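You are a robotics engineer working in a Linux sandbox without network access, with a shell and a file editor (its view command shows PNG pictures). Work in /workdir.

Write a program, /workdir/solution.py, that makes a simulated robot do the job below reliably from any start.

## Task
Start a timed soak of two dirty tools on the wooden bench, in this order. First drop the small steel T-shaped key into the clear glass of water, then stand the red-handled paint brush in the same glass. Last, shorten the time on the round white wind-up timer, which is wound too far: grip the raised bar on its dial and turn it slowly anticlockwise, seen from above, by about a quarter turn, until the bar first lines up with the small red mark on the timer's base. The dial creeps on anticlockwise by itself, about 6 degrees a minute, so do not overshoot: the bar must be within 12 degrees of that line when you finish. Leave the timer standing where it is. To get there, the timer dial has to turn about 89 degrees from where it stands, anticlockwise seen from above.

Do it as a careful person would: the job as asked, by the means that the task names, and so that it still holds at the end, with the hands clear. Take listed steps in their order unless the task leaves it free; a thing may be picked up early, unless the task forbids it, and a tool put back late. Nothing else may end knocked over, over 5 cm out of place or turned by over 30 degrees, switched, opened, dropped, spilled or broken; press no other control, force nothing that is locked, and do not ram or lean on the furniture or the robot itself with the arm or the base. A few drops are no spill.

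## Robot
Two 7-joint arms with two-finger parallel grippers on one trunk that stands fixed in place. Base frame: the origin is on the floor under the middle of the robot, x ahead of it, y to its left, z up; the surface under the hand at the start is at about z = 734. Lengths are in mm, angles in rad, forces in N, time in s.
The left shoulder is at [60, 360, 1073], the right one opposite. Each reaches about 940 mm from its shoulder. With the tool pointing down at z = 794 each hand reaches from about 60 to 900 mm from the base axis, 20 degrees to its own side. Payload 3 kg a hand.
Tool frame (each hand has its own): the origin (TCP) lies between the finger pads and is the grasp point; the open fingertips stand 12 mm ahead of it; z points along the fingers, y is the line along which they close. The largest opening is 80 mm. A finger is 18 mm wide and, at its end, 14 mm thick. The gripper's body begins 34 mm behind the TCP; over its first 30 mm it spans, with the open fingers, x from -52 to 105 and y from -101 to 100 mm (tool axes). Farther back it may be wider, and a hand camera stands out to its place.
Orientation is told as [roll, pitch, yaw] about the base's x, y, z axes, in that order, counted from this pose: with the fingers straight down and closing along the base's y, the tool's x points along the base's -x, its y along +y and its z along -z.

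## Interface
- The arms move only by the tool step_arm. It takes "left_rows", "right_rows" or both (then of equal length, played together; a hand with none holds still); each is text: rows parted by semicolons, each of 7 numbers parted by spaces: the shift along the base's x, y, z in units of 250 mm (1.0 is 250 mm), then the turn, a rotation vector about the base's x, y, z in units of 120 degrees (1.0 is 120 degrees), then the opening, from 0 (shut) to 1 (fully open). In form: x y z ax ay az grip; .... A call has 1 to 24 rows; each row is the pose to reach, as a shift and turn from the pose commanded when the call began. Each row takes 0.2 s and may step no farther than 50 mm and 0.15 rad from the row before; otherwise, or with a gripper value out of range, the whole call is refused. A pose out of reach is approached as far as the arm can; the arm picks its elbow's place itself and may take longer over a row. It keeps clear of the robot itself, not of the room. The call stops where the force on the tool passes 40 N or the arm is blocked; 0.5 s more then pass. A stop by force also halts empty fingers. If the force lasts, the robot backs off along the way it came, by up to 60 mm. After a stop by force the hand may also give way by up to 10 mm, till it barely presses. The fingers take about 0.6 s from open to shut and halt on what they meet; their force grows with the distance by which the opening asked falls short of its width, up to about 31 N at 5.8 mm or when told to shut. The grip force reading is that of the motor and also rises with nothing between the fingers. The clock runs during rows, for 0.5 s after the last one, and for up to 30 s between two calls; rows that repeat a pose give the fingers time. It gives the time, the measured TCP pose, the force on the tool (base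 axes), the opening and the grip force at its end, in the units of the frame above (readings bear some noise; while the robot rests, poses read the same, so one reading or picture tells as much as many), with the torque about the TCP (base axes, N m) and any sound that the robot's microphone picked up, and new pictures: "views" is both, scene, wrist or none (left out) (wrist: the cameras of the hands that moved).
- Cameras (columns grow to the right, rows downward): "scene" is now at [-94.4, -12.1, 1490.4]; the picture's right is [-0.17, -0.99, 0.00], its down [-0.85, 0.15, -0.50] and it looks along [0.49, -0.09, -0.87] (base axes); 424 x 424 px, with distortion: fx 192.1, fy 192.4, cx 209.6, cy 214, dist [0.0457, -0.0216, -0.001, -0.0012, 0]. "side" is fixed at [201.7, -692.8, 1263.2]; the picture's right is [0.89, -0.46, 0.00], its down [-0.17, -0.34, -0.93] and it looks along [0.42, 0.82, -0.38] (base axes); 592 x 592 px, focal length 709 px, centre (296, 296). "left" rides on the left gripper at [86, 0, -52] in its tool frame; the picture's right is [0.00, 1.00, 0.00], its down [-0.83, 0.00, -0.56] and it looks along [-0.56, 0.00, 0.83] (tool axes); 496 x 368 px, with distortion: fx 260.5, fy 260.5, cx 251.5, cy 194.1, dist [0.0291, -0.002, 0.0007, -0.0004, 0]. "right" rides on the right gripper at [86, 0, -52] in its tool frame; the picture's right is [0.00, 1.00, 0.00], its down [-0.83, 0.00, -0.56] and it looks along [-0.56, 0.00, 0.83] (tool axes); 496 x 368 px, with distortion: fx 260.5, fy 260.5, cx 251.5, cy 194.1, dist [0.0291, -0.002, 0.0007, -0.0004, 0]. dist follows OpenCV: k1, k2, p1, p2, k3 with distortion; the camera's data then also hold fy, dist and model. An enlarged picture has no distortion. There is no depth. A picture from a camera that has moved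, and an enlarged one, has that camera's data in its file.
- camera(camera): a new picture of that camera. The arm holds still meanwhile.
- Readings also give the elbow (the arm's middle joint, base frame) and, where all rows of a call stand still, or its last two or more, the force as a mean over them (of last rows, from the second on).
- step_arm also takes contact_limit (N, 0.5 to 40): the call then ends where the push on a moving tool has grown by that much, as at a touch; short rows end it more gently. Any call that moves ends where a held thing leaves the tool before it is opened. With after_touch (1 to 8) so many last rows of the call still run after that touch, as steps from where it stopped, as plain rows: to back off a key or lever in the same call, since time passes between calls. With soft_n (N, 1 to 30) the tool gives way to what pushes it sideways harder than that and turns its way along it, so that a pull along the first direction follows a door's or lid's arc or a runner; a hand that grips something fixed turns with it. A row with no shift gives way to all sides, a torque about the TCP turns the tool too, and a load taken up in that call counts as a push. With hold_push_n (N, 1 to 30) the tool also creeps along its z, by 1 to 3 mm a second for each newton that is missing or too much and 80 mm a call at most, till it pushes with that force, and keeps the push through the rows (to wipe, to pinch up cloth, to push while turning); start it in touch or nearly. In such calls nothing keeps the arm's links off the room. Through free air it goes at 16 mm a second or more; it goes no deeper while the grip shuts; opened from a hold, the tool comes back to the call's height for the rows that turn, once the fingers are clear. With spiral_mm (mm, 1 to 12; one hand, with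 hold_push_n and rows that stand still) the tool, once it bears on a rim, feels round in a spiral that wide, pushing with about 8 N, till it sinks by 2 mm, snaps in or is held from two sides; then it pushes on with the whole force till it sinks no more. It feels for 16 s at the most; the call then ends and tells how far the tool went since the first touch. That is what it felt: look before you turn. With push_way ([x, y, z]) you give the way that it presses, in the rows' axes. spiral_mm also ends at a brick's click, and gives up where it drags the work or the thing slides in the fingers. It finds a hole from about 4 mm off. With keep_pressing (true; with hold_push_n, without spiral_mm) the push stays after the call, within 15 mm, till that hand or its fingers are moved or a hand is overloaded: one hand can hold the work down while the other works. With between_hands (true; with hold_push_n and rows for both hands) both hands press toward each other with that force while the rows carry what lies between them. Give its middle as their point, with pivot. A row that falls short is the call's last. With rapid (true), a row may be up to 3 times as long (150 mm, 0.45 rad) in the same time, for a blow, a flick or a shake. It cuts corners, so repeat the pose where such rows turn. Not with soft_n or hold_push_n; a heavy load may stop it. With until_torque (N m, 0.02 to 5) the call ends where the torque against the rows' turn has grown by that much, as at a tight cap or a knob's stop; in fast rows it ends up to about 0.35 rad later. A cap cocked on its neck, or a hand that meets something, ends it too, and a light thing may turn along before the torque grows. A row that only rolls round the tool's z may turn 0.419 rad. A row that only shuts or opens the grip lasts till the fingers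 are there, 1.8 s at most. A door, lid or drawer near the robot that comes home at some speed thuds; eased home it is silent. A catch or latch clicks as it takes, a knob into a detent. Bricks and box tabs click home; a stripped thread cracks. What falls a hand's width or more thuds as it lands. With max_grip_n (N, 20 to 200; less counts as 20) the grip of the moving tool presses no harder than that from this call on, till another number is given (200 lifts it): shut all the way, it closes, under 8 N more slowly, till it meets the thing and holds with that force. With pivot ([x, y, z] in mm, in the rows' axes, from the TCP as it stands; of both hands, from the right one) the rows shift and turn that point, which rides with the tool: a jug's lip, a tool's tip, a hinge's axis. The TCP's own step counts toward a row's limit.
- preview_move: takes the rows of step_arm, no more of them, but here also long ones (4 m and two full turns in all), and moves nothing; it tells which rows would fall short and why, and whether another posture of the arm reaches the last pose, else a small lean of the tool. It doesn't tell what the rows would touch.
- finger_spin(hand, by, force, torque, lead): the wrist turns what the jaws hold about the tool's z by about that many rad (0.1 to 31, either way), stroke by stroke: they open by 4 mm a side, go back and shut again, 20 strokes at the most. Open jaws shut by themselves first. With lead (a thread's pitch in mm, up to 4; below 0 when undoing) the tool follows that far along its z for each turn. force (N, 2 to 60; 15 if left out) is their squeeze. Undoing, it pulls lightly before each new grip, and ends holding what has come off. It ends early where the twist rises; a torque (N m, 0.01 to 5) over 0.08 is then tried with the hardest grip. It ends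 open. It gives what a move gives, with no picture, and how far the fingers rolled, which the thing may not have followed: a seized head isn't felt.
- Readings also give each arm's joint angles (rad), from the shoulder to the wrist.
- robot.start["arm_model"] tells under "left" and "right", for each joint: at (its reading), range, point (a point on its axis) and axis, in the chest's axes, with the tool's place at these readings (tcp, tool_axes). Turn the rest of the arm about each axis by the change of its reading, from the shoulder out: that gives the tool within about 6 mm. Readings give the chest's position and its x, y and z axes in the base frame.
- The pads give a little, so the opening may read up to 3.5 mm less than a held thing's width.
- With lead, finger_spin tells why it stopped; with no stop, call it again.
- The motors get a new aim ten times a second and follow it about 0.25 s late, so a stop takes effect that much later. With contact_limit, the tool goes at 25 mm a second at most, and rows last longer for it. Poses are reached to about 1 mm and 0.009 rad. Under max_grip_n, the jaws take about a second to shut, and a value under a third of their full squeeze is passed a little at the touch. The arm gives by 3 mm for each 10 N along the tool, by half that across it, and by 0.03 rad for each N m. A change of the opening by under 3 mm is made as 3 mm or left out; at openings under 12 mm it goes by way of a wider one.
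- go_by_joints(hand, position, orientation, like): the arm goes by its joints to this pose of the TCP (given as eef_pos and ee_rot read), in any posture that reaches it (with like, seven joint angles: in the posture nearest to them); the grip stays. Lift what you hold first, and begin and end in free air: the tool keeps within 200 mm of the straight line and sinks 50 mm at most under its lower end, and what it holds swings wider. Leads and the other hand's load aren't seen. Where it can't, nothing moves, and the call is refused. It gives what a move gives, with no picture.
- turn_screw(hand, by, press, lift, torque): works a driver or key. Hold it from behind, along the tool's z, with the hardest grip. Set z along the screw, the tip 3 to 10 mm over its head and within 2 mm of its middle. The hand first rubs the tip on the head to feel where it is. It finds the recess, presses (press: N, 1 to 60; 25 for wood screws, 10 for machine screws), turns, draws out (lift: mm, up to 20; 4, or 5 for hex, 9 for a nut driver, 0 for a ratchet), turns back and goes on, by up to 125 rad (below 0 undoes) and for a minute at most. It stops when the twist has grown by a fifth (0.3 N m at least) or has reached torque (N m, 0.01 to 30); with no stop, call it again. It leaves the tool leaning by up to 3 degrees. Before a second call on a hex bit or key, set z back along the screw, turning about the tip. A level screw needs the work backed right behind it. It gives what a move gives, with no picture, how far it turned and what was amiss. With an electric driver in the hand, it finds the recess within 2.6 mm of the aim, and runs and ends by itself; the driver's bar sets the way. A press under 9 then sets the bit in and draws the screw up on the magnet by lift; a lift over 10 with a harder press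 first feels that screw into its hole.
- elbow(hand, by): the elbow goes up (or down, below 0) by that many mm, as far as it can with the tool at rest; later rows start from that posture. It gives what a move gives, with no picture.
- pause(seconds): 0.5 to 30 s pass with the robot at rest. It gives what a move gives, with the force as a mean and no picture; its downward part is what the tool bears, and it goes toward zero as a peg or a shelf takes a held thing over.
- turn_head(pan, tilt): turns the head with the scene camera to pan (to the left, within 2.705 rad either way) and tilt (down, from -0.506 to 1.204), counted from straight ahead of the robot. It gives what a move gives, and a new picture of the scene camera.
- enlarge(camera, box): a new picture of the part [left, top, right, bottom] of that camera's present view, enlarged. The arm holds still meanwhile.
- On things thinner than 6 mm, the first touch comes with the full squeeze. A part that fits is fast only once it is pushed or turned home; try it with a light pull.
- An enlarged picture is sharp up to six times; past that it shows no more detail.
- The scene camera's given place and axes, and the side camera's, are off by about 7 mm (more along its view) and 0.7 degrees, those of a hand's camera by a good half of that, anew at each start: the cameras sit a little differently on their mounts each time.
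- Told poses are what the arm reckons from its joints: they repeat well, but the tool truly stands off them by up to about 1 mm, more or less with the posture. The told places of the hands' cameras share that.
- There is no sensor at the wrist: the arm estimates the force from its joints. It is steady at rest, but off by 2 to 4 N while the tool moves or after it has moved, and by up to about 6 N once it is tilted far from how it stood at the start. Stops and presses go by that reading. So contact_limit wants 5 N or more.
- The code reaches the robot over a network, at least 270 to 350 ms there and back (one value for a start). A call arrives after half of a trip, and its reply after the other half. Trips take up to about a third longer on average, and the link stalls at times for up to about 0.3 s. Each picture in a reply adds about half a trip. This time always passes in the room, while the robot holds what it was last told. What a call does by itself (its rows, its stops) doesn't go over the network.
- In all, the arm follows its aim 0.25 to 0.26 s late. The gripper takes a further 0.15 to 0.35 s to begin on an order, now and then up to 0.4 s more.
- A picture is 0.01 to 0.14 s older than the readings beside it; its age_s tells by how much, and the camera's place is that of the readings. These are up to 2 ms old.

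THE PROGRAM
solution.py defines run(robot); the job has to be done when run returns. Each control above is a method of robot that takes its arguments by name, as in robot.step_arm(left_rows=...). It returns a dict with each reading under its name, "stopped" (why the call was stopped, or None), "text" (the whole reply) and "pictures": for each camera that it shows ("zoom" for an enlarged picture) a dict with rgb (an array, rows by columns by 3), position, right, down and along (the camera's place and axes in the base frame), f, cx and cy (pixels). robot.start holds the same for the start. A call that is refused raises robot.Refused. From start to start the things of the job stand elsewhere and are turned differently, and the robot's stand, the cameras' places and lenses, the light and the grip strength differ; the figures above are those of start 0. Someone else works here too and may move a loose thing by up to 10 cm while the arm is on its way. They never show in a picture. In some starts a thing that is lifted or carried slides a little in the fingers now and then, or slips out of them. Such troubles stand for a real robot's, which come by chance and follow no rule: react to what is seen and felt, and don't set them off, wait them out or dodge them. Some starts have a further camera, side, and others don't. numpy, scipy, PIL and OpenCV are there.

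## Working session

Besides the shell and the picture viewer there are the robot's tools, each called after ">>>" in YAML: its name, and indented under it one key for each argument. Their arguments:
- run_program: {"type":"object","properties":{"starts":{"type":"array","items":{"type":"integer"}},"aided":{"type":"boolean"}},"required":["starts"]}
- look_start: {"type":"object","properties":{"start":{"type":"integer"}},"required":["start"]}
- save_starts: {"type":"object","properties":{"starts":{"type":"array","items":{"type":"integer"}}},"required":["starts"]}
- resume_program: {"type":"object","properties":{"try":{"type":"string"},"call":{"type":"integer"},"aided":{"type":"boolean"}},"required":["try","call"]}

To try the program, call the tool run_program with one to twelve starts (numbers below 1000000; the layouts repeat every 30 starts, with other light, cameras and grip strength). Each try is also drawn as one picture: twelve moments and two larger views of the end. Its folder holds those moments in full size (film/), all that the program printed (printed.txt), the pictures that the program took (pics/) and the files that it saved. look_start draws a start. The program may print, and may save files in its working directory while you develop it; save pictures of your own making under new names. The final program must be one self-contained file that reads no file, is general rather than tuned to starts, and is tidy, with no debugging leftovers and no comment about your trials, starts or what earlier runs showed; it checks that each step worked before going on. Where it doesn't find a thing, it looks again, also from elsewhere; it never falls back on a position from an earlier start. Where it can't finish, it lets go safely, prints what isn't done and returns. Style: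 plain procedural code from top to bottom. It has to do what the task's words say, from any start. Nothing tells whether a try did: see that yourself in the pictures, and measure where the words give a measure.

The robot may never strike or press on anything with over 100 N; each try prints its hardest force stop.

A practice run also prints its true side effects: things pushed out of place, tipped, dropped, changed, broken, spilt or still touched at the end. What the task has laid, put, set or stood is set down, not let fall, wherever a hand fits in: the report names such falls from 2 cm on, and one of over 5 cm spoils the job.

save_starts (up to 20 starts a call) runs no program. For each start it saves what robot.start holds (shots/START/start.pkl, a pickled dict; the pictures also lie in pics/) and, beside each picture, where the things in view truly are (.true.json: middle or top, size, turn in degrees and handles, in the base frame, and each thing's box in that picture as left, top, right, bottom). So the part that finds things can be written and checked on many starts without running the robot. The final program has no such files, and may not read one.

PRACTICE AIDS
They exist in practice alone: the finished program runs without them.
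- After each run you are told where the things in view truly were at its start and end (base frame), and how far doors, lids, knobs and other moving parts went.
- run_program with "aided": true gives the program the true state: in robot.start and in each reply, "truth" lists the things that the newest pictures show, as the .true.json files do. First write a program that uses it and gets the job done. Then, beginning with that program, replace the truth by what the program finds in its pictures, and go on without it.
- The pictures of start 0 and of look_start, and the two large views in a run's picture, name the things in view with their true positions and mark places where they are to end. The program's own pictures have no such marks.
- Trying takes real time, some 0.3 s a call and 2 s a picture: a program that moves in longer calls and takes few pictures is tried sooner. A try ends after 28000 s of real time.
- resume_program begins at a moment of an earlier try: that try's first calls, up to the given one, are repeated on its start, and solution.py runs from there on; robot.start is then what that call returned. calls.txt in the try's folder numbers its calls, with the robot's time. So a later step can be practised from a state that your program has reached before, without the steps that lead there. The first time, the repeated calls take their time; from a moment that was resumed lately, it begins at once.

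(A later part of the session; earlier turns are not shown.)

```bash
cd /workdir && cat src/c_view.py src/d_bench.py
```

```text
# Pictures

def make_view(job, hand, picture):
    """A hand camera's picture without distortion, with the fingers masked out and the colour cast removed."""
    K = np.array([[picture["f"], 0, picture["cx"]], [0, picture.get("fy", picture["f"]), picture["cy"]], [0, 0, 1.0]])
    rgb = np.ascontiguousarray(picture["rgb"])
    mask = np.full(rgb.shape[:2], 255, np.uint8)
    row, col = np.mgrid[:rgb.shape[0], :rgb.shape[1]]
    if picture.get("dist") is not None:
        maps = cv2.initUndistortRectifyMap(K, np.array(picture["dist"], float), None, K, rgb.shape[1::-1], cv2.CV_32FC1)
        rgb = cv2.remap(rgb, *maps, cv2.INTER_CUBIC, borderMode=cv2.BORDER_REPLICATE)
        mask = cv2.remap(mask, *maps, cv2.INTER_NEAREST)
        a, b = np.abs(col - K[0, 2]) / K[0, 0] + (80 - width(job, hand)) / 165, (row - K[1, 2]) / K[1, 1]
        mask[(b > 0.25) & (a > 0.29) & (b > 0.25 + 0.8 * (a - 0.68))] = 0
    if hand not in job["gain"]:
        job["gain"][hand] = grey_gain(rgb, K)
    u, _, w = np.linalg.svd(np.stack([picture["right"], picture["down"], picture["along"]], 1))
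    told = (np.array(picture["position"], float), u @ w)
    p, R = mounted(told, job["mount"][hand])
    rgb = np.clip(rgb * job["gain"][hand], 0, 255).astype(np.uint8)
    logs = np.log(cv2.GaussianBlur(rgb.astype(np.float32), (0, 0), 0.7) + 12)
    tones = np.dstack([logs.mean(2), logs[..., 0] - logs[..., 2], logs[..., 0] - logs[..., 1], mask / np.float32(255)])
    wood = ((tones[..., 2] > 0.115) & (tones[..., 2] < 0.45) & (mask > 0)).astype(np.float32)
    return {"rgb": rgb, "mask": mask, "tones": tones, "wood": wood, "K": K, "told": told, "p": p, "R": R,
            "hand": hand, "tool": pose(job, hand)}


def grey_gain(rgb, K):
    """The colour gains that make the open fingers' pads grey."""
    samples = []
    for side in (-1, 1):
        col, row = (K @ [0.49 * side, 0.46, 1])[:2].astype(int)
        window = rgb[row - 25:row + 25, col - 25:col + 25].reshape(-1, 3).astype(float)
        low, high = np.percentile(window.mean(1), [10, 50])
        samples.append(window[(window.mean(1) >= low) & (window.mean(1) <= high)])
    colour = np.vstack(samples).mean(0)
    return colour.mean() / colour


def mounted(told, mount):
    return told[0] + told[1] @ mount[:3], told[1] @ Rot.from_rotvec(mount[3:] / 200).as_matrix()


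def look(job, hand):
    view = make_view(job, hand, job["robot"].camera(camera=hand)["pictures"][hand])
    job["lens"][hand] = view["K"]
    return view


def look_closely(job, hand, point, radius):
    """An enlarged view of what lies within the radius of the point."""
    tcp, axes = pose(job, hand)
    p, R = mounted((tcp + axes @ CAMERA_AT, axes @ CAMERA_AXES), job["mount"][hand])
    col, row = project({"p": p, "R": R, "K": job["lens"][hand]}, point)
    half = np.clip(job["lens"][hand][0, 0] * radius / ((point - p) @ R[:, 2]), 32, 150)
    col, row = np.clip(col, half * 4 / 3, 495 - half * 4 / 3), np.clip(row, half, 367 - half)
    box = [int(col - half * 4 / 3), int(row - half), int(col + half * 4 / 3), int(row + half)]
    return make_view(job, hand, job["robot"].enlarge(camera=hand, box=box)["pictures"]["zoom"])


def viewpoint(point, yaw, slant, distance, ahead=0.0):
    """The tool pose whose camera sees the point from that slant off the vertical, ahead (rad) of its picture's middle."""
    camera = point + distance * (UP * np.cos(slant) - heading(yaw) * np.sin(slant))
    axes = tool_axes(yaw, slant - ahead - CAMERA_SLANT)
    return camera - axes @ CAMERA_AT, axes


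def project(view, points):
    q = (np.asarray(points, float) - view["p"]) @ view["R"] @ view["K"].T
    return q[..., :2] / np.maximum(q[..., 2:], 1.0)


def sample(image, cells):
    """The image's values at fractional [row, column] places."""
    return ndi.map_coordinates(image, np.moveaxis(cells, -1, 0), order=1, mode="nearest")


def camera_rays(view, pixels):
    pixels = np.asarray(pixels, float)
    return np.concatenate([pixels, np.ones_like(pixels[..., :1])], -1) @ np.linalg.inv(view["K"]).T


def make_grid(low, high, step):
    low = np.array(low[:2], float)
    return {"low": low, "step": step, "shape": tuple(int(n) for n in np.ceil((np.array(high[:2]) - low) / step))}


def cell_to_xy(grid, cells):
    return grid["low"] + grid["step"] * np.asarray(cells, float)


def xy_to_cell(grid, xy):
    return (np.asarray(xy, float)[..., :2] - grid["low"]) / grid["step"]


def grid_xy(grid):
    return cell_to_xy(grid, np.moveaxis(np.indices(grid["shape"]), 0, -1))


def top_view(view, image, grid, z, mode=cv2.INTER_LINEAR):
    """The image laid on the level z: rows run along the base's x, columns along its y."""
    s, offset = grid["step"], np.r_[grid["low"], z] - view["p"]
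    H = view["K"] @ view["R"].T @ np.array([[0, s, offset[0]], [s, 0, offset[1]], [0, 0, offset[2]]])
    return cv2.warpPerspective(image, H, grid["shape"][::-1], flags=mode | cv2.WARP_INVERSE_MAP)


def median_layer(layers):
    """The median of top views whose last channel tells where they see anything, and how many see each cell."""
    seen = np.array(layers)[..., -1:] > 0.99
    ranked, count = np.sort(np.where(seen, np.array(layers)[..., :-1], np.float32(9)), 0), seen.sum(0)
    middle = np.take_along_axis(ranked, np.array([np.maximum(count - 1, 0) // 2, count // 2]), 0).mean(0)
    return middle * (count > 0), count[..., 0]


def usual_tones(views, grid, z):
    return median_layer([top_view(v, v["tones"], grid, z) for v in views])


def agreement(layers):
    """How alike the fine patterns of the top views are, which is high where a surface lies at their level."""
    patterns, count = [], 0
    for layer in layers:
        seen = cv2.erode((layer[..., 3] > 0.99).astype(np.float32), np.ones((5, 5)))
        fine = layer[..., 0] - cv2.blur(np.ascontiguousarray(layer[..., 0]), (5, 5))
        patterns.append(seen * fine / np.sqrt(cv2.blur(fine * fine, (5, 5)) + 0.012 ** 2))
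        count = count + seen
    return cv2.blur((sum(patterns) ** 2 - sum(p * p for p in patterns)) / np.maximum(count * (count - 1), 12), (3, 3))


# Calibrating the hand cameras

def pad_pixels(views):
    """Middles of the two dark finger pads, which stay put while the background changes."""
    bright = np.max([cv2.GaussianBlur(v["rgb"].max(2).astype(np.float32), (0, 0), 0.7) for v in views], 0)
    found = []
    for side in (-1, 1):
        left, top = (views[0]["K"] @ [0.47 * side, 0.45, 1])[:2].astype(int) - 60
        window = bright[top:top + 130, left:left + 120]
        labels, _ = ndi.label(ndi.binary_opening(window < np.percentile(window, [8, 45]).mean(), iterations=2))
        row, col = ndi.center_of_mass(labels == 1 + np.argmax(np.bincount(labels.ravel(), minlength=2)[1:]))
        found.append([left + col, top + row])
    return np.array(found)


def match_views(views, grid, z):
    """Pairs of views that show the same spot, and the rays along which they see it."""
    sift = cv2.SIFT_create(nfeatures=700, contrastThreshold=0.012, edgeThreshold=7, enable_precise_upscale=True)
    features = []
    for v in views:
        grey = top_view(v, cv2.cvtColor(v["rgb"], cv2.COLOR_RGB2GRAY), grid, z, cv2.INTER_CUBIC)
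        grey = (255 * (grey / 255) ** 0.7).astype(np.uint8)
        seen = cv2.erode(top_view(v, v["mask"], grid, z, cv2.INTER_NEAREST), np.ones((15, 15)))
        spots = sorted({(*k.pt, k.size, k.octave) for k in sift.detect(grey, seen) if k.size < 12})
        spots, looks = sift.compute(grey, [cv2.KeyPoint(x, y, size, 0, 0, octave) for x, y, size, octave in spots])
        if len(spots) > 2:
            xy = cell_to_xy(grid, [k.pt[::-1] for k in spots])
            features.append((len(features), v, xy, looks, camera_rays(v, project(v, np.c_[xy, np.full(len(xy), z)]))))
    pairs, rays_a, rays_b = [], [], []
    for (i, _, xy_a, looks_a, a), (j, _, xy_b, looks_b, b) in itertools.combinations(features, 2):
        unlike = (looks_a ** 2).sum(1)[:, None] + (looks_b ** 2).sum(1) - 2 * looks_a @ looks_b.T
        unlike[np.linalg.norm(xy_a[:, None] - xy_b, axis=2) > 45] = 1e6
        best, two = unlike.argmin(1), np.partition(unlike, 1, axis=1)
        good = (two[:, 0] < 0.5 * two[:, 1]) & (two[:, 0] < 260 ** 2) & (unlike.argmin(0)[best] == np.arange(len(best)))
        pairs += [(i, j)] * good.sum()
        rays_a.append(a[good])
        rays_b.append(b[best[good]])
    return [f[1] for f in features], *np.array(pairs).T, np.vstack(rays_a), np.vstack(rays_b)


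def calibrate(job, views):
    """Finds how the hand cameras truly sit, from matched spots and the finger pads."""
    middle = np.mean([v["tool"][0] for v in views], 0)
    used, first, second, rays_a, rays_b = match_views(views, make_grid(middle - [260, 420, 0], middle + [300, 420, 0], 1.0), job["z"] + 10)
    owners = [[v for v in views if v["hand"] == hand] for hand in HANDS]
    pad_rays = [camera_rays(own[0], pad_pixels(own)) for own in owners]

    def ray_gaps(x):
        places = [mounted(v["told"], x.reshape(2, 6)[HANDS.index(v["hand"])]) for v in used]
        p, R = np.array([q[0] for q in places]), np.array([q[1] for q in places])
        a, b = np.einsum("nij,nj->ni", R[first], rays_a), np.einsum("nij,nj->ni", R[second], rays_b)
        return ((p[second] - p[first]) * unit(np.cross(a, b) + 1e-9)).sum(1)

    def pad_errors(x):
        errors = []
        for own, rays, mount in zip(owners, pad_rays, x.reshape(2, 6)):
            p, R = mounted(own[-1]["told"], mount)
            tcp, axes = own[-1]["tool"]
            pads = (tcp + PAD_MIDDLE * [[1, -1, 1], [1, 1, 1]] @ axes.T - p) @ R
            errors.append((pads - rays * pads[:, 2:])[:, :2].ravel())
        return np.concatenate(errors)

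    x, spread = np.zeros(12), np.tile([3, 3, 3, 1.2, 1.2, 1.2], 2)
    for scale in (4, 2, 1, 0.6, 0.5, 0.5):
        weight = 1 / (1 + (ray_gaps(x) / scale) ** 2)
        pad_weight = 15 / (1 + (pad_errors(x) / (3 * scale)) ** 2) * (scale < 4)
        x = least_squares(lambda q: np.r_[ray_gaps(q) * weight, pad_errors(q) * pad_weight, q / spread], x, method="lm", max_nfev=40).x
    job["mount"] = dict(zip(HANDS, x.reshape(2, 6)))
    for v in views:
        v["p"], v["R"] = mounted(v["told"], job["mount"][v["hand"]])


# The bench and what stands on it

def find_wall(job, views, step):
    """The wall's normal and distance: the line behind which the wood ends for good."""
    grid = make_grid([max(v["tool"][0][0] for v in views) - 80, -600], [1200, 600], step)
    seen = sum(top_view(v, v["tones"], grid, job["z"])[..., 3] for v in views)
    wood = sum(top_view(v, v["wood"], grid, job["z"]) for v in views)
    xy, wood = grid_xy(grid)[seen > 0.99], wood[seen > 0.99] / seen[seen > 0.99]
    best = (8000 / step ** 2, None, None)
    for angle in np.radians(np.r_[-20:-3:1.0, -3:3:0.25, 3:21:1.0]):
        normal = heading(angle)[:2]
        before = np.cumsum(np.bincount(np.clip(xy @ normal / step + 0.5, 0, None).astype(int), wood - 0.4, 1))
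        run = before - np.minimum.accumulate(before)
        if run.max() > best[0]:
            best = (run.max(), normal, (run.argmax() + 0.5) * step)
    if best[1] is not None:
        job["wall"] = best[1:]
    return best[1] is not None


def bench_grid(job, views, step):
    """A grid over the stretch of bench that the views cover."""
    normal, distance = job["wall"]
    ends = np.mean([v["tool"][0][1] for v in views]) + np.array([-330, 330])
    wall = (distance - ends * normal[1]) / normal[0]
    return make_grid([wall.min() - (distance - job["front"]) - 70, ends[0]], [wall.max() + 10, ends[1]], step)


def measure_bench(job):
    """Refines the bench's height and the wall, and finds the front edge: the strongest line that runs along the wall."""
    job["front"] = job["wall"][1] - 380
    views, grid = job["views"], bench_grid(job, job["views"], 1.5)
    wood = np.mean([top_view(v, v["wood"], grid, job["z"]) for v in views], 0) > 0.6
    levels = job["z"] + np.arange(-15, 16, 1.5)
    sharpness = np.array([(agreement([top_view(v, v["tones"], grid, z) for v in views]) * wood).mean() for z in levels])
    job["z"] = np.average(levels, weights=np.maximum(sharpness - 0.7 * sharpness.max(), 0) + 1e-12)
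    find_wall(job, views, 2.0)
    tones, count = usual_tones(views, grid, job["z"])
    rise = np.clip(np.gradient(tones, axis=0) * [1, 2, 4], -0.1, 0.1)[count > 2]
    rows = (grid_xy(grid)[count > 2] @ job["wall"][0] / 1.5).astype(int)
    lines = sum(np.abs(np.bincount(rows, rise[:, k])) for k in range(3))
    job["front"] = 1.5 * (0.5 + ndi.uniform_filter1d(lines, 3)[:int((job["wall"][1] - 150) / 1.5)].argmax())


def survey(job, y):
    """New views from all round the stretch of bench at that y, by both hands."""
    normal, distance = job["wall"]
    job["views"], job["heights"] = [], None
    for hand in HANDS[::-1]:
        centre = (distance - 170) * normal + (y + 65 * SIDE[hand]) * np.array([-normal[1], normal[0]])
        arm = centre - shoulder(hand)[:2]
        centre -= unit(arm) * max(0.0, np.linalg.norm(arm) - 740)
        ring = [(-45, -12, 30), (10, 5, 45), (60, -10, 30), (115, -5, 40), (170, -22, 10), (225, -15, 25)]
        if -SIDE[hand] * swing_twist(hand, pose(job, hand)[1])[2] > np.pi / 2:
            ring.reverse()
        job["opening"][hand] = 80.0
        for yaw, pitch, back in ring:
            yaw = -SIDE[hand] * np.radians(yaw)
            travel(job, hand, (np.r_[centre, job["z"] + TRAVEL] - back * heading(yaw), tool_axes(yaw, np.radians(pitch))))
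            job["views"].append(look(job, hand))


def level_cost(views, grid, z):
    """How badly the views agree that the level z is a surface, and how many see bare wood through it."""
    layers = np.array([top_view(v, v["tones"], grid, z) for v in views])
    seen = (layers[..., 3] > 0.99).astype(np.float32)
    count, tones = seen.sum(0), layers[..., :3] * seen[..., None]
    off = np.minimum(np.abs(tones - tones.sum(0) / np.maximum(count, 1)[..., None]) @ np.float32([0.6, 1, 1]), 0.5)
    return 1.5 * ((off * seen).sum(0) + 0.9) / (count + 2) - agreement(layers), sum(top_view(v, v["wood"], grid, z) for v in views)


def smoothest_levels(cost):
    """Semi-global matching: the level of each cell that is cheap and like its neighbours'."""
    total = np.zeros_like(cost)
    for axis in (1, 2):
        lines, sums = np.ascontiguousarray(np.moveaxis(cost, axis, 0)), np.moveaxis(total, axis, 0)
        for order in (range(len(lines)), reversed(range(len(lines)))):
            path = np.zeros_like(lines[0])
            for i in order:
                best = np.minimum(path, 1.0)
                best[1:] = np.minimum(best[1:], path[:-1] + 0.08)
                best[:-1] = np.minimum(best[:-1], path[1:] + 0.08)
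                path = lines[i] + best
                path -= path.min(0)
                sums[i] += path
    return total.argmin(0)


def measure_heights(job):
    """A map of how high things stand on the surveyed stretch of bench, without the glass."""
    grid = bench_grid(job, job["views"], 1.5)
    levels = np.arange(0, 104, 2.0)
    cost, wood = np.array([level_cost(job["views"], grid, job["z"] + z) for z in levels]).swapaxes(0, 1)
    cost[1:] += 0.4 * np.minimum(wood[1:], 3) + 0.1 * np.clip(np.cumsum(np.minimum(wood, 1), 0)[1:] - 8, 0, 10)
    heights = ndi.median_filter(levels[smoothest_levels(cost)], 3)
    cells = grid_xy(grid)
    depth = cells @ job["wall"][0]
    heights[(depth < job["front"] + 3) | (depth > job["wall"][1] - 12) | (np.linalg.norm(cells - job["glass"], axis=2) < GLASS_RADIUS + 4)] = 0
    return grid, heights


def map_obstacles(job, xy, target):
    """Maps the distance to the things that stand round a place; what lies under the target's points is struck off for good."""
    grid, heights = job["heights"] = job["heights"] or measure_heights(job)
    tops, last = np.zeros(grid["shape"]), np.array(grid["shape"]) - 1
    np.maximum.at(tops, tuple(np.clip(np.round(xy_to_cell(grid, target)), 0, last).astype(int).T), target[:, 2] - job["z"] + 14)
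    heights[heights < ndi.grey_dilation(tops, 5)] = 0
    low, high = [np.clip(xy_to_cell(grid, xy + side), 0, last).astype(int) for side in (-165, 165)]
    near = heights[low[0]:high[0] + 1, low[1]:high[1] + 1]
    near = ndi.grey_opening(np.where(near > 4, ndi.grey_closing(near, 13), 0), 3)[..., None]
    solid = (near >= np.arange(0, 120, 1.5)) & (near > 0)
    distances = (ndi.distance_transform_edt(~solid) - ndi.distance_transform_edt(solid)) * 1.5 - 0.75
    job["obstacles"] = (cell_to_xy(grid, low), distances.astype(np.float32))
    job["H"] = near[..., 0]  # DEV
```

```bash
cd /workdir && cat src/e_find.py
```

```text
# Finding the things

def ring_scores(image, grid, inner, outer):
    """The image's mean over a ring round each cell, in each of eight sectors."""
    half = int(outer / grid["step"]) + 1
    x, y = np.mgrid[-half:half + 1, -half:half + 1] * grid["step"]
    ring = np.clip(np.minimum(np.hypot(x, y) - inner, outer - np.hypot(x, y)) / grid["step"] + 0.5, 0, 1)
    sector = np.round(np.arctan2(y, x) / (np.pi / 4)) % 8
    kernels = [ring * (sector == k) for k in range(8)]
    return np.array([cv2.filter2D(image, -1, kernel / kernel.sum(), borderType=cv2.BORDER_CONSTANT) for kernel in kernels])


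def peak(scores, grid):
    cell = np.array(np.unravel_index(scores.argmax(), scores.shape))
    near = cell + combinations([-1, 0, 1], [-1, 0, 1]).T
    weights = sample(scores, near) - sample(scores, near).min() + 1e-9
    return cell_to_xy(grid, weights @ near / weights.sum()), scores.max()


def find_glass(job, views, grid, sectors=slice(1, 6)):
    """The middle of the glass, by the thin ring of its rim; the sectors that count are ranked from the faintest."""
    layers = []
    for v in views:
        layer = top_view(v, v["tones"], grid, job["z"] + GLASS_HEIGHT - 1)
        grey = np.ascontiguousarray(layer[..., 0])
        line = cv2.morphologyEx(grey, cv2.MORPH_BLACKHAT, np.ones((7, 7))) + 0.5 * cv2.morphologyEx(grey, cv2.MORPH_TOPHAT, np.ones((7, 7)))
        layers.append(np.dstack([np.minimum(line / 0.35, 1), cv2.erode(np.ascontiguousarray(layer[..., 3]), np.ones((7, 7)))]))
    lines = median_layer(layers)[0][..., 0]
    r = GLASS_RADIUS - 1.5
    scores = ring_scores(lines, grid, r - 1, r + 1) - ring_scores(lines, grid, r + 3, r + 6)
    xy, score = peak(np.sort(scores, 0)[sectors].mean(0), grid)
    LOG[:] = [round(float(score), 2)]  # DEV
    return xy if score > 0.2 else None


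def find_timer(job, views, grid):
    """The middle of the timer, by its white dial."""
    tones, count = usual_tones(views, grid, job["z"] + DIAL_TOP)
    white = (tones[..., 0] - 2 * np.abs(tones[..., 2])) * (count > 0)
    face = np.minimum(ring_scores(white, grid, DIAL_RADIUS - 4, DIAL_RADIUS - 1), ring_scores(white, grid, 5, DIAL_RADIUS - 4).min(0))
    scores = face - ring_scores(white, grid, DIAL_RADIUS + 1, DIAL_RADIUS + 4)
    xy, score = peak(np.sort(scores, 0)[1:5].mean(0) * (ndi.minimum_filter(count, int(70 / grid["step"])) > 0), grid)
    LOG[:] = [round(float(score), 2)]  # DEV
    return xy if score > 0.5 else None


def key_pattern():
    """Points on and round the key, whose head lies toward +x, and their brightness and greyness."""
    u, v = np.mgrid[-38:38.1:1.0, -20:20.1:1.0]
    shaft, shank, head = [np.clip(np.minimum(np.minimum(u - a, b - u), half - np.abs(v)) + 0.5, 0, 1)
                          for a, b, half in ((-30.5, -6.5, 1.7), (-6.5, 24, 2.6), (24, 30.5, 13))]
    near = (ndi.distance_transform_edt(shaft + shank + head < 0.5) < 6) & ((u + v) % 2 == 0)
    patterns = [ndi.gaussian_filter(image, 0.9)[near] for image in (shank - 0.2 * shaft - head, -0.7 * shaft - shank - 0.7 * head)]
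    return (u + 1j * v)[near], [unit(pattern - pattern.mean()) for pattern in patterns]


def key_likeness(tones, grid, places, pattern, every=1):
    """How well the key fits at each of the places (x, y, angle)."""
    points, (bright, grey) = pattern
    xy = places[:, :1] + 1j * places[:, 1:2] + np.exp(1j * places[:, 2:]) * points[::every]
    cells = xy_to_cell(grid, np.stack([xy.real, xy.imag], -1))
    total = 0
    for channel, expected, share, noise in ((0, bright, 0.4, 0.03), (2, grey, 0.6, 0.008)):
        values = sample(tones[..., channel], cells)
        values -= values.mean(1, keepdims=True)
        total += share * values @ unit(expected[::every]) / np.sqrt((values ** 2 + noise ** 2).sum(1))
    return total


def find_key(job, views, grid, height=4.0):
    """The middle of the key and the direction of its head."""
    tones, count = usual_tones(views, grid, job["z"] + height)
    strip = cv2.morphologyEx(np.minimum(tones[..., 2], 0.3), cv2.MORPH_BLACKHAT, np.ones((11, 11)))
    strip *= ndi.minimum_filter(count, 11) >= min(len(views), 3)
    cells = np.argwhere((strip == ndi.maximum_filter(strip, 3)) & (strip > 0.02))
    cells = cells[np.argsort(-strip[tuple(cells.T)])[:250]]
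    if len(cells) == 0:
        return None
    which, angle, along = combinations(range(len(cells)), np.radians(np.arange(0, 360, 10)), [-14, -6, 2])
    places = np.c_[cell_to_xy(grid, cells[which.astype(int)]) + along[:, None] * heading(angle)[:, :2], angle]
    pattern = key_pattern()
    places = places[np.argsort(-key_likeness(tones, grid, places, pattern, 5))[:12]]
    for size in (2, 2, 1, 1, 0.5, 0.25):
        tried = places[:, None] + size * combinations([-1, 0, 1], [-1, 0, 1], [-0.04, 0, 0.04]).T
        scores = key_likeness(tones, grid, tried.reshape(-1, 3), pattern).reshape(len(places), -1)
        places = tried[np.arange(len(places)), scores.argmax(1)]
    x, y, angle = places[scores.max(1).argmax()]
    LOG[:] = [round(float(scores.max()), 2)]  # DEV
    return (np.array([x, y, job["z"] + height]), heading(angle)) if scores.max() > 0.5 else None


def redness(view):
    return ((view["tones"][..., 2] > 0.6) & (view["tones"][..., 1] > 0.5)).astype(np.uint8)


def handle_errors(views, depths, tip, axis, across):
    """How far (mm) the handle's two edges and its middle are, in each view, from fitting the red; hidden parts count little."""
    along = np.r_[np.arange(4, HANDLE_LENGTH - 3, 5), 0, 0, 0, [HANDLE_LENGTH] * 3]
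    half = np.interp(along, *HANDLE_HALF_WIDTH) * ((along > 0) & (along < HANDLE_LENGTH))
    middles, errors = tip + along[:, None] * axis, []
    for view, depth in zip(views, depths):
        side = unit(np.cross(axis, middles[12] - view["p"]))
        reach = np.hypot(half * (side @ across), np.minimum(half, HANDLE_HALF_THICK) * (side @ np.cross(axis, across)))
        points = middles + np.multiply.outer([-1, 1, 0], reach)[..., None] * side
        cells = project(view, points)[..., ::-1]
        seen = (sample(view["mask"], cells) > 254) & (cells > 1).all(-1) & (cells < np.array(depth.shape) - 2).all(-1)
        gaps = sample(depth, cells) * ((points - view["p"]) @ view["R"][:, 2]) / view["K"][0, 0]
        gaps[2] = np.maximum(gaps[2] + 0.7 * np.minimum(reach, 8), 0)
        hidden = np.clip((0.13 - sample(view["tones"][..., 2], cells)) / 0.08, 0, 1)
        errors.append(np.where(seen, gaps + hidden * (np.minimum(gaps, 1.5 + 0.1 * gaps) - gaps), np.nan))
    return np.hstack(errors)


def fit_brush(views, guesses):
    """The brush (tip of the handle, direction of the bristles, direction of its width) that fits the red best."""
    depths = [(ndi.distance_transform_edt(1 - red) - 0.5) * (1 - red) - (ndi.distance_transform_edt(red) - 0.5) * red for red in map(redness, views)]
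    best = (0.4, None)
    for tip, axis, across in guesses:
        def brush(x):
            turn = Rot.from_rotvec(x[3:] / 60).as_matrix()
            return tip + x[:3] + 60 * (axis - turn @ axis), turn @ axis, turn @ across

        def misfit(x):
            return np.r_[np.nan_to_num(handle_errors(views, depths, *brush(x)), nan=1).ravel(), 0.02 * x, 0.5 * x[3:] @ axis]

        x = np.zeros(6)
        for scale in (8, 3, 1):
            x = least_squares(misfit, x, loss="cauchy", f_scale=scale, max_nfev=12).x
        errors = handle_errors(views, depths, *brush(x))
        shares = (np.abs(np.nan_to_num(errors, nan=9)) < 1.5).sum(1) / np.maximum(np.isfinite(errors).sum(1), 20)
        if min(shares[:2].mean(), shares[2]) > best[0]:
            best = (min(shares[:2].mean(), shares[2]), brush(x))
    LOG[:] = [round(float(best[0]), 2)]  # DEV
    return best[1]


def find_brush(job, views, grid):
    """The brush, wherever most views see something long and red."""
    grid = make_grid(grid["low"], cell_to_xy(grid, grid["shape"]), 4.0)
    levels = job["z"] + np.arange(2, 190, 4.0)
    images = [np.dstack([redness(v), v["mask"] > 0]).astype(np.float32) for v in views]
    votes = np.stack([sum(top_view(v, image, grid, z) for v, image in zip(views, images)) for z in levels], 2)
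    labels, count = ndi.label(votes[..., 0] > np.maximum(2.5, 0.65 * votes[..., 1]), np.ones((3, 3, 3)))
    guesses = []
    for label in 1 + np.argsort(-np.bincount(labels.ravel(), minlength=2)[1:])[:min(count, 3)]:
        cells = np.argwhere(labels == label)
        points = np.c_[cell_to_xy(grid, cells[:, :2]), levels[cells[:, 2]]]
        axis = np.linalg.svd(points - points.mean(0), full_matrices=False)[2][0]
        if np.ptp(points @ axis) > 55:
            across = unit(np.cross(UP, axis) + 1e-6)
            guesses += [(points.mean(0) - 66 * way * axis, way * axis, way * across) for way in (1, -1)]
    return fit_brush(views, guesses)


def read_dial(job, view, xy):
    """From a close view of the timer: its axis, the bar's direction, and the red mark's direction if it shows."""
    xy = find_timer(job, [view], make_grid(xy - 62, xy + 62, 1.0))
    if xy is None:
        return None
    grid = make_grid(xy - 48, xy + 48, 0.25)
    grey = top_view(view, np.ascontiguousarray(view["tones"][..., 0]), grid, job["z"] + BAR_TOP)
    radius = np.linalg.norm(grid_xy(grid) - xy, axis=2)
    dot = (radius < 6) & (grey < np.median(grey[radius < 20]) - 0.7)
    if dot.sum() < 40:
        return None
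    centre = cell_to_xy(grid, ndi.center_of_mass(dot))
    angles = np.radians(np.arange(0, 180, 0.5))
    along, across = np.r_[-15:-3.9:0.5, 4:15.1:0.5], np.arange(-7, 7.1, 0.5)
    points = (centre[0] + 1j * centre[1]) + np.exp(1j * angles)[:, None, None] * (along[:, None] + 1j * across)
    section = sample(grey, xy_to_cell(grid, np.stack([points.real, points.imag], -1))).mean(1)
    bar = angles[(np.diff(section, axis=1) ** 2).sum(1).argmax()]
    offsets = grid_xy(grid) - centre
    red = (top_view(view, redness(view).astype(np.float32), grid, job["z"] + MARK_TOP) > 0.5) & (np.linalg.norm(offsets, axis=2) < 46)
    labels, _ = ndi.label(red)
    sizes = np.bincount(labels.ravel(), minlength=2)[1:] * grid["step"] ** 2
    sizes[sizes > 70] = 0
    x, y = offsets[labels == 1 + sizes.argmax()].mean(0) if sizes.max() > 5 else (0, 0)
    return centre, bar, np.arctan2(y, x) if 35 < np.hypot(x, y) < 43 else None
```

```bash
cd /workdir && cat src/f_plan.py src/z_run.py devtail.py build.sh ed.py
```

```text
# Planning where a hand fits

def block(low, high, step, far_low=None, far_high=None):
    """Points on a box's surface; with far_low and far_high, its end of least z has other x and y bounds."""
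    low, high = np.array(low, float), np.array(high, float)
    shares = combinations(*[np.linspace(0, 1, int(n) + 1) for n in np.ceil((high - low) / step)]).T
    shares = shares[((shares == 0) | (shares == 1)).any(1)]
    points = low + shares * (high - low)
    if far_low is not None:
        far = np.array(far_low) + shares[:, :2] * (np.array(far_high) - far_low)
        points[:, :2] += (far - points[:, :2]) * (1 - shares[:, 2:])
    return points


def body_points():
    """The outside of a gripper's body, its camera and the wrist, in tool axes."""
    camera = block([-12.5] * 3, [12.5] * 3, 9) @ CAMERA_AXES.T + [93, 0, -64]
    wrist = [radius * heading(np.arange(16) * np.pi / 8) + [0, 0, z] for radius, z in ((45, -108), (45, -140), (50, -180), (55, -220), (55, -260))]
    return np.vstack([block([-19, -103, -100], [19, 101, -34], [10, 8, 11], [-30, -103], [30, 101]),
                      block([-52, -17, -81], [-29, 17, -44], 9), camera, np.linspace([30, 0, -89], [82, 0, -68], 8), *wrist,
                      block([-8, -111, -125], [8, -100, -80], 16), block([-62, 20, -140], [20, 88, -112], 28)])


def finger_points(openings):
    """The outside of the two fingers at each of the openings, in tool axes."""
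    one = np.vstack([block([-9, 0, -6], [9, 14, 11], [4.5, 5, 6]), block([-10.5, 4, -23], [10.5, 14, -6], [5.3, 5, 6], [-10.5, 10], [10.5, 25]),
                     block([-10.5, 10, -34], [10.5, 25, -23], 11)]) + np.multiply.outer(openings, [0, 0.5, 0])[:, None]
    return np.concatenate([one, one * [1, -1, 1]], 1)


def placed(points, places, axes):
    return (points @ axes.swapaxes(-1, -2) + places[..., None, :]).astype(np.float32)


def room_from_things(job, points):
    low, distances = job["obstacles"]
    cells = np.round((points - np.float32([*low, job["z"]])) / 1.5).astype(np.int32)
    inside = np.clip(cells, 0, np.array(distances.shape, np.int32) - 1)
    return (distances[inside[..., 0], inside[..., 1], inside[..., 2]] + np.abs(cells - inside).max(-1) * 1.5).min(-1)


def room_from_glass(job, points):
    """The gap to the glass and to the handle that sticks out of it, taken as upright columns."""
    room = np.inf
    for x, y, top, radius in [(*job["glass"], job["z"] + GLASS_HEIGHT, GLASS_RADIUS), *job["handle"]]:
        out, over = np.hypot(points[..., 0] - x, points[..., 1] - y) - radius, points[..., 2] - top
        room = np.minimum(room, np.hypot(np.maximum(out, 0), np.maximum(over, 0)) + np.minimum(np.maximum(out, over), 0))
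    return room.min(-1)


def room_from_wall(job, points):
    return job["wall"][1] - 3 - (points[..., :2] @ job["wall"][0]).max(-1)


def room_for_hand(job, places, axes, openings):
    """The least gap (mm) between the hand and its surroundings at each of the poses."""
    body, gaps = body_points(), []
    for part in np.array_split(np.arange(len(places)), 1 + len(places) // 200):
        trunk, fingers = placed(body, places[part], axes[part]), placed(finger_points(openings[part]), places[part], axes[part])
        both = np.concatenate([trunk, fingers], 1)
        gaps.append(np.min([room_from_things(job, both), room_from_glass(job, both) - 2.5, room_from_wall(job, both), trunk[..., 2].min(1) - job["z"]], 0))
    return np.concatenate(gaps)


def reach_to_spare(hand, places, axes):
    """Roughly how far (mm) the poses lie within the arm's reach and the range of its wrist."""
    along = axes[..., 2]
    to_wrist = places - 207 * along - shoulder(hand)
    across = unit(to_wrist - (to_wrist * along).sum(-1, keepdims=True) * along)
    turn = SIDE[hand] * np.arctan2((across * axes[..., 1]).sum(-1), -(across * axes[..., 0]).sum(-1))
    return np.minimum(712 - np.linalg.norm(to_wrist - 88 * across, axis=-1), 150 * (np.abs(wrapped(turn - 0.785 + np.pi)) - 0.33))


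def in_reach(job, hand, *poses):
    path = path_through(hand, [pose(job, hand), *poses], 300, 0.7)
    return "short" not in job["robot"].preview_move(**rows_for(job, hand, path[-24:]))["text"]


def best_reachable(job, merits, spare, liked, route):
    """The hand and number of the best choice whose route (a list of poses) that hand can follow."""
    ranks = np.array([merits + liked.get(hand, 0) + 0.02 * np.minimum(spare[hand], 80) + 3 * np.minimum(spare[hand], 0) for hand in HANDS])
    for _ in range(10):
        which, number = np.unravel_index(ranks.argmax(), ranks.shape)
        if ranks[which, number] < -30:
            break
        park(job, HANDS[1 - which])
        if in_reach(job, HANDS[which], *route(number)):
            job["hand"] = HANDS[which]
            note(HANDS[which][0], "m%.0f s%.0f" % (merits[number], spare[HANDS[which]][number]), "try%d" % _ if _ else "")  # DEV
            return HANDS[which], number
        ranks[which, spare[HANDS[which]] < spare[HANDS[which]][number] + 6] = -np.inf
    raise Unfinished("no hand can get there")


def tcp_height(pitch):
    """How high the TCP stands over what the fingertips touch."""
    return 12.5 * np.cos(pitch) + 9.3 * np.abs(np.sin(pitch))


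def grasp_choices(job, origin, axis, half_width, alongs, skews, pitches, slacks, lead=0.0):
    """Ways to take a long thing across its axis: their poses, openings and gaps. The fingers come down lead (mm) short of their place."""
    along, skew, pitch, left, right = combinations(alongs, np.radians(skews), np.radians(pitches), slacks, slacks)
    yaw = np.arctan2(axis[1], axis[0]) + skew
    span = (half_width(along) + 8 * np.abs(np.sin(skew))) / np.abs(np.cos(skew))
    middles = origin + along[:, None] * axis
    places = middles + heading(yaw + np.pi / 2) * (left - right)[:, None] / 2
    places[:, 2] = np.where(middles[:, 2] < job["z"] + 15, job["z"], middles[:, 2] - 3) + tcp_height(pitch)
    axes, openings = tool_axes(yaw, pitch), 2 * span + left + right
    starts = places - lead * axis * [1, 1, 0]
    room = np.minimum(room_for_hand(job, starts, axes, openings), 1.5 * np.minimum(left, right) + 1)
    if lead:
        room = np.minimum(room, room_for_hand(job, places, axes, openings) + 3)
    return {"along": along, "skew": wrapped(skew, np.pi), "pitch": pitch, "yaw": yaw, "middle": middles,
            "start": starts, "place": places, "axes": axes, "opening": openings, "room": room}


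# The job

def look_round(job):
    """Finds the wall, calibrates the cameras, measures the bench and finds the glass and the timer."""
    views = [make_view(job, hand, job["reading"]["pictures"][hand]) for hand in HANDS]
    for pitch in (0.3, -0.3, None):
        if find_wall(job, views, 4.0):
            break
        if pitch is None:
            raise Unfinished("the bench was not found")
        for hand in HANDS:
            move(job, hand, (pose(job, hand)[0] + [-60, 0, 20], tool_axes(0.0, pitch)))
            views.append(look(job, hand))
    survey(job, FIRST_LOOK_Y)
    calibrate(job, job["views"])
    measure_bench(job)
    job["glass"] = search(job, find_glass, "glass")
    job["timer"] = search(job, find_timer, "timer")


def run(robot):
    job = {"robot": robot, "reading": robot.start, "opening": dict.fromkeys(HANDS, 80.0), "gain": {}, "lens": {},
           "mount": dict.fromkeys(HANDS, np.zeros(6)), "z": BENCH_Z, "hand": "right",
           "grasp": None, "caution": 1, "load": np.zeros((0, 3)), "handle": []}
    steps = [(look_round, "look over the bench"), (soak_key, "drop the key into the glass"),
             (soak_brush, "stand the brush in the glass"), (set_timer, "turn the timer's bar to the red mark")]
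    try:
        while steps:
            steps[0][0](job)
            steps.pop(0)
    except (Unfinished, robot.Refused) as reason:
        print(f"Not done, as {reason}:", "; ".join(name for _, name in steps))
    put_back(job)
    if "wall" in job:
        for hand in HANDS:
            park(job, hand)




import pickle as _pickle, time as _time, traceback as _tb
class _Proxy:
    def __init__(s, robot):
        s._r = robot; s.start = robot.start; s.Refused = robot.Refused; s.log = [("start", {}, dict(robot.start))]
    def __getattr__(s, name):
        def call(**kw):
            try:
                r = getattr(s._r, name)(**kw)
            except s._r.Refused as e:
                s.log.append((name, kw, "REFUSED " + str(e))); raise
            s.log.append((name, kw, dict(r)))
            return r
        return call
_run = run
def run(robot):
    p = _Proxy(robot)
    try:
        _run(p)
    except Exception:
        print(_tb.format_exc()[-700:])
    finally:
        _pickle.dump(p.log, open("log.pkl", "wb"))
        open("notes.txt", "w").write("; ".join(n for n in NOTES if n) + "\n")
cd /workdir; cat src/*.py devtail.py > solution.py; python3 -m pyflakes solution.py 2>/dev/null | head
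def sub(f,a,b,n=1):
    f='/workdir/src/'+[x for x in __import__('os').listdir('/workdir/src') if x.startswith(f)][0]
    s=open(f).read(); assert s.count(a)>=1,(f,a); open(f,'w').write(s.replace(a,b) if n==0 else s.replace(a,b,n))
```

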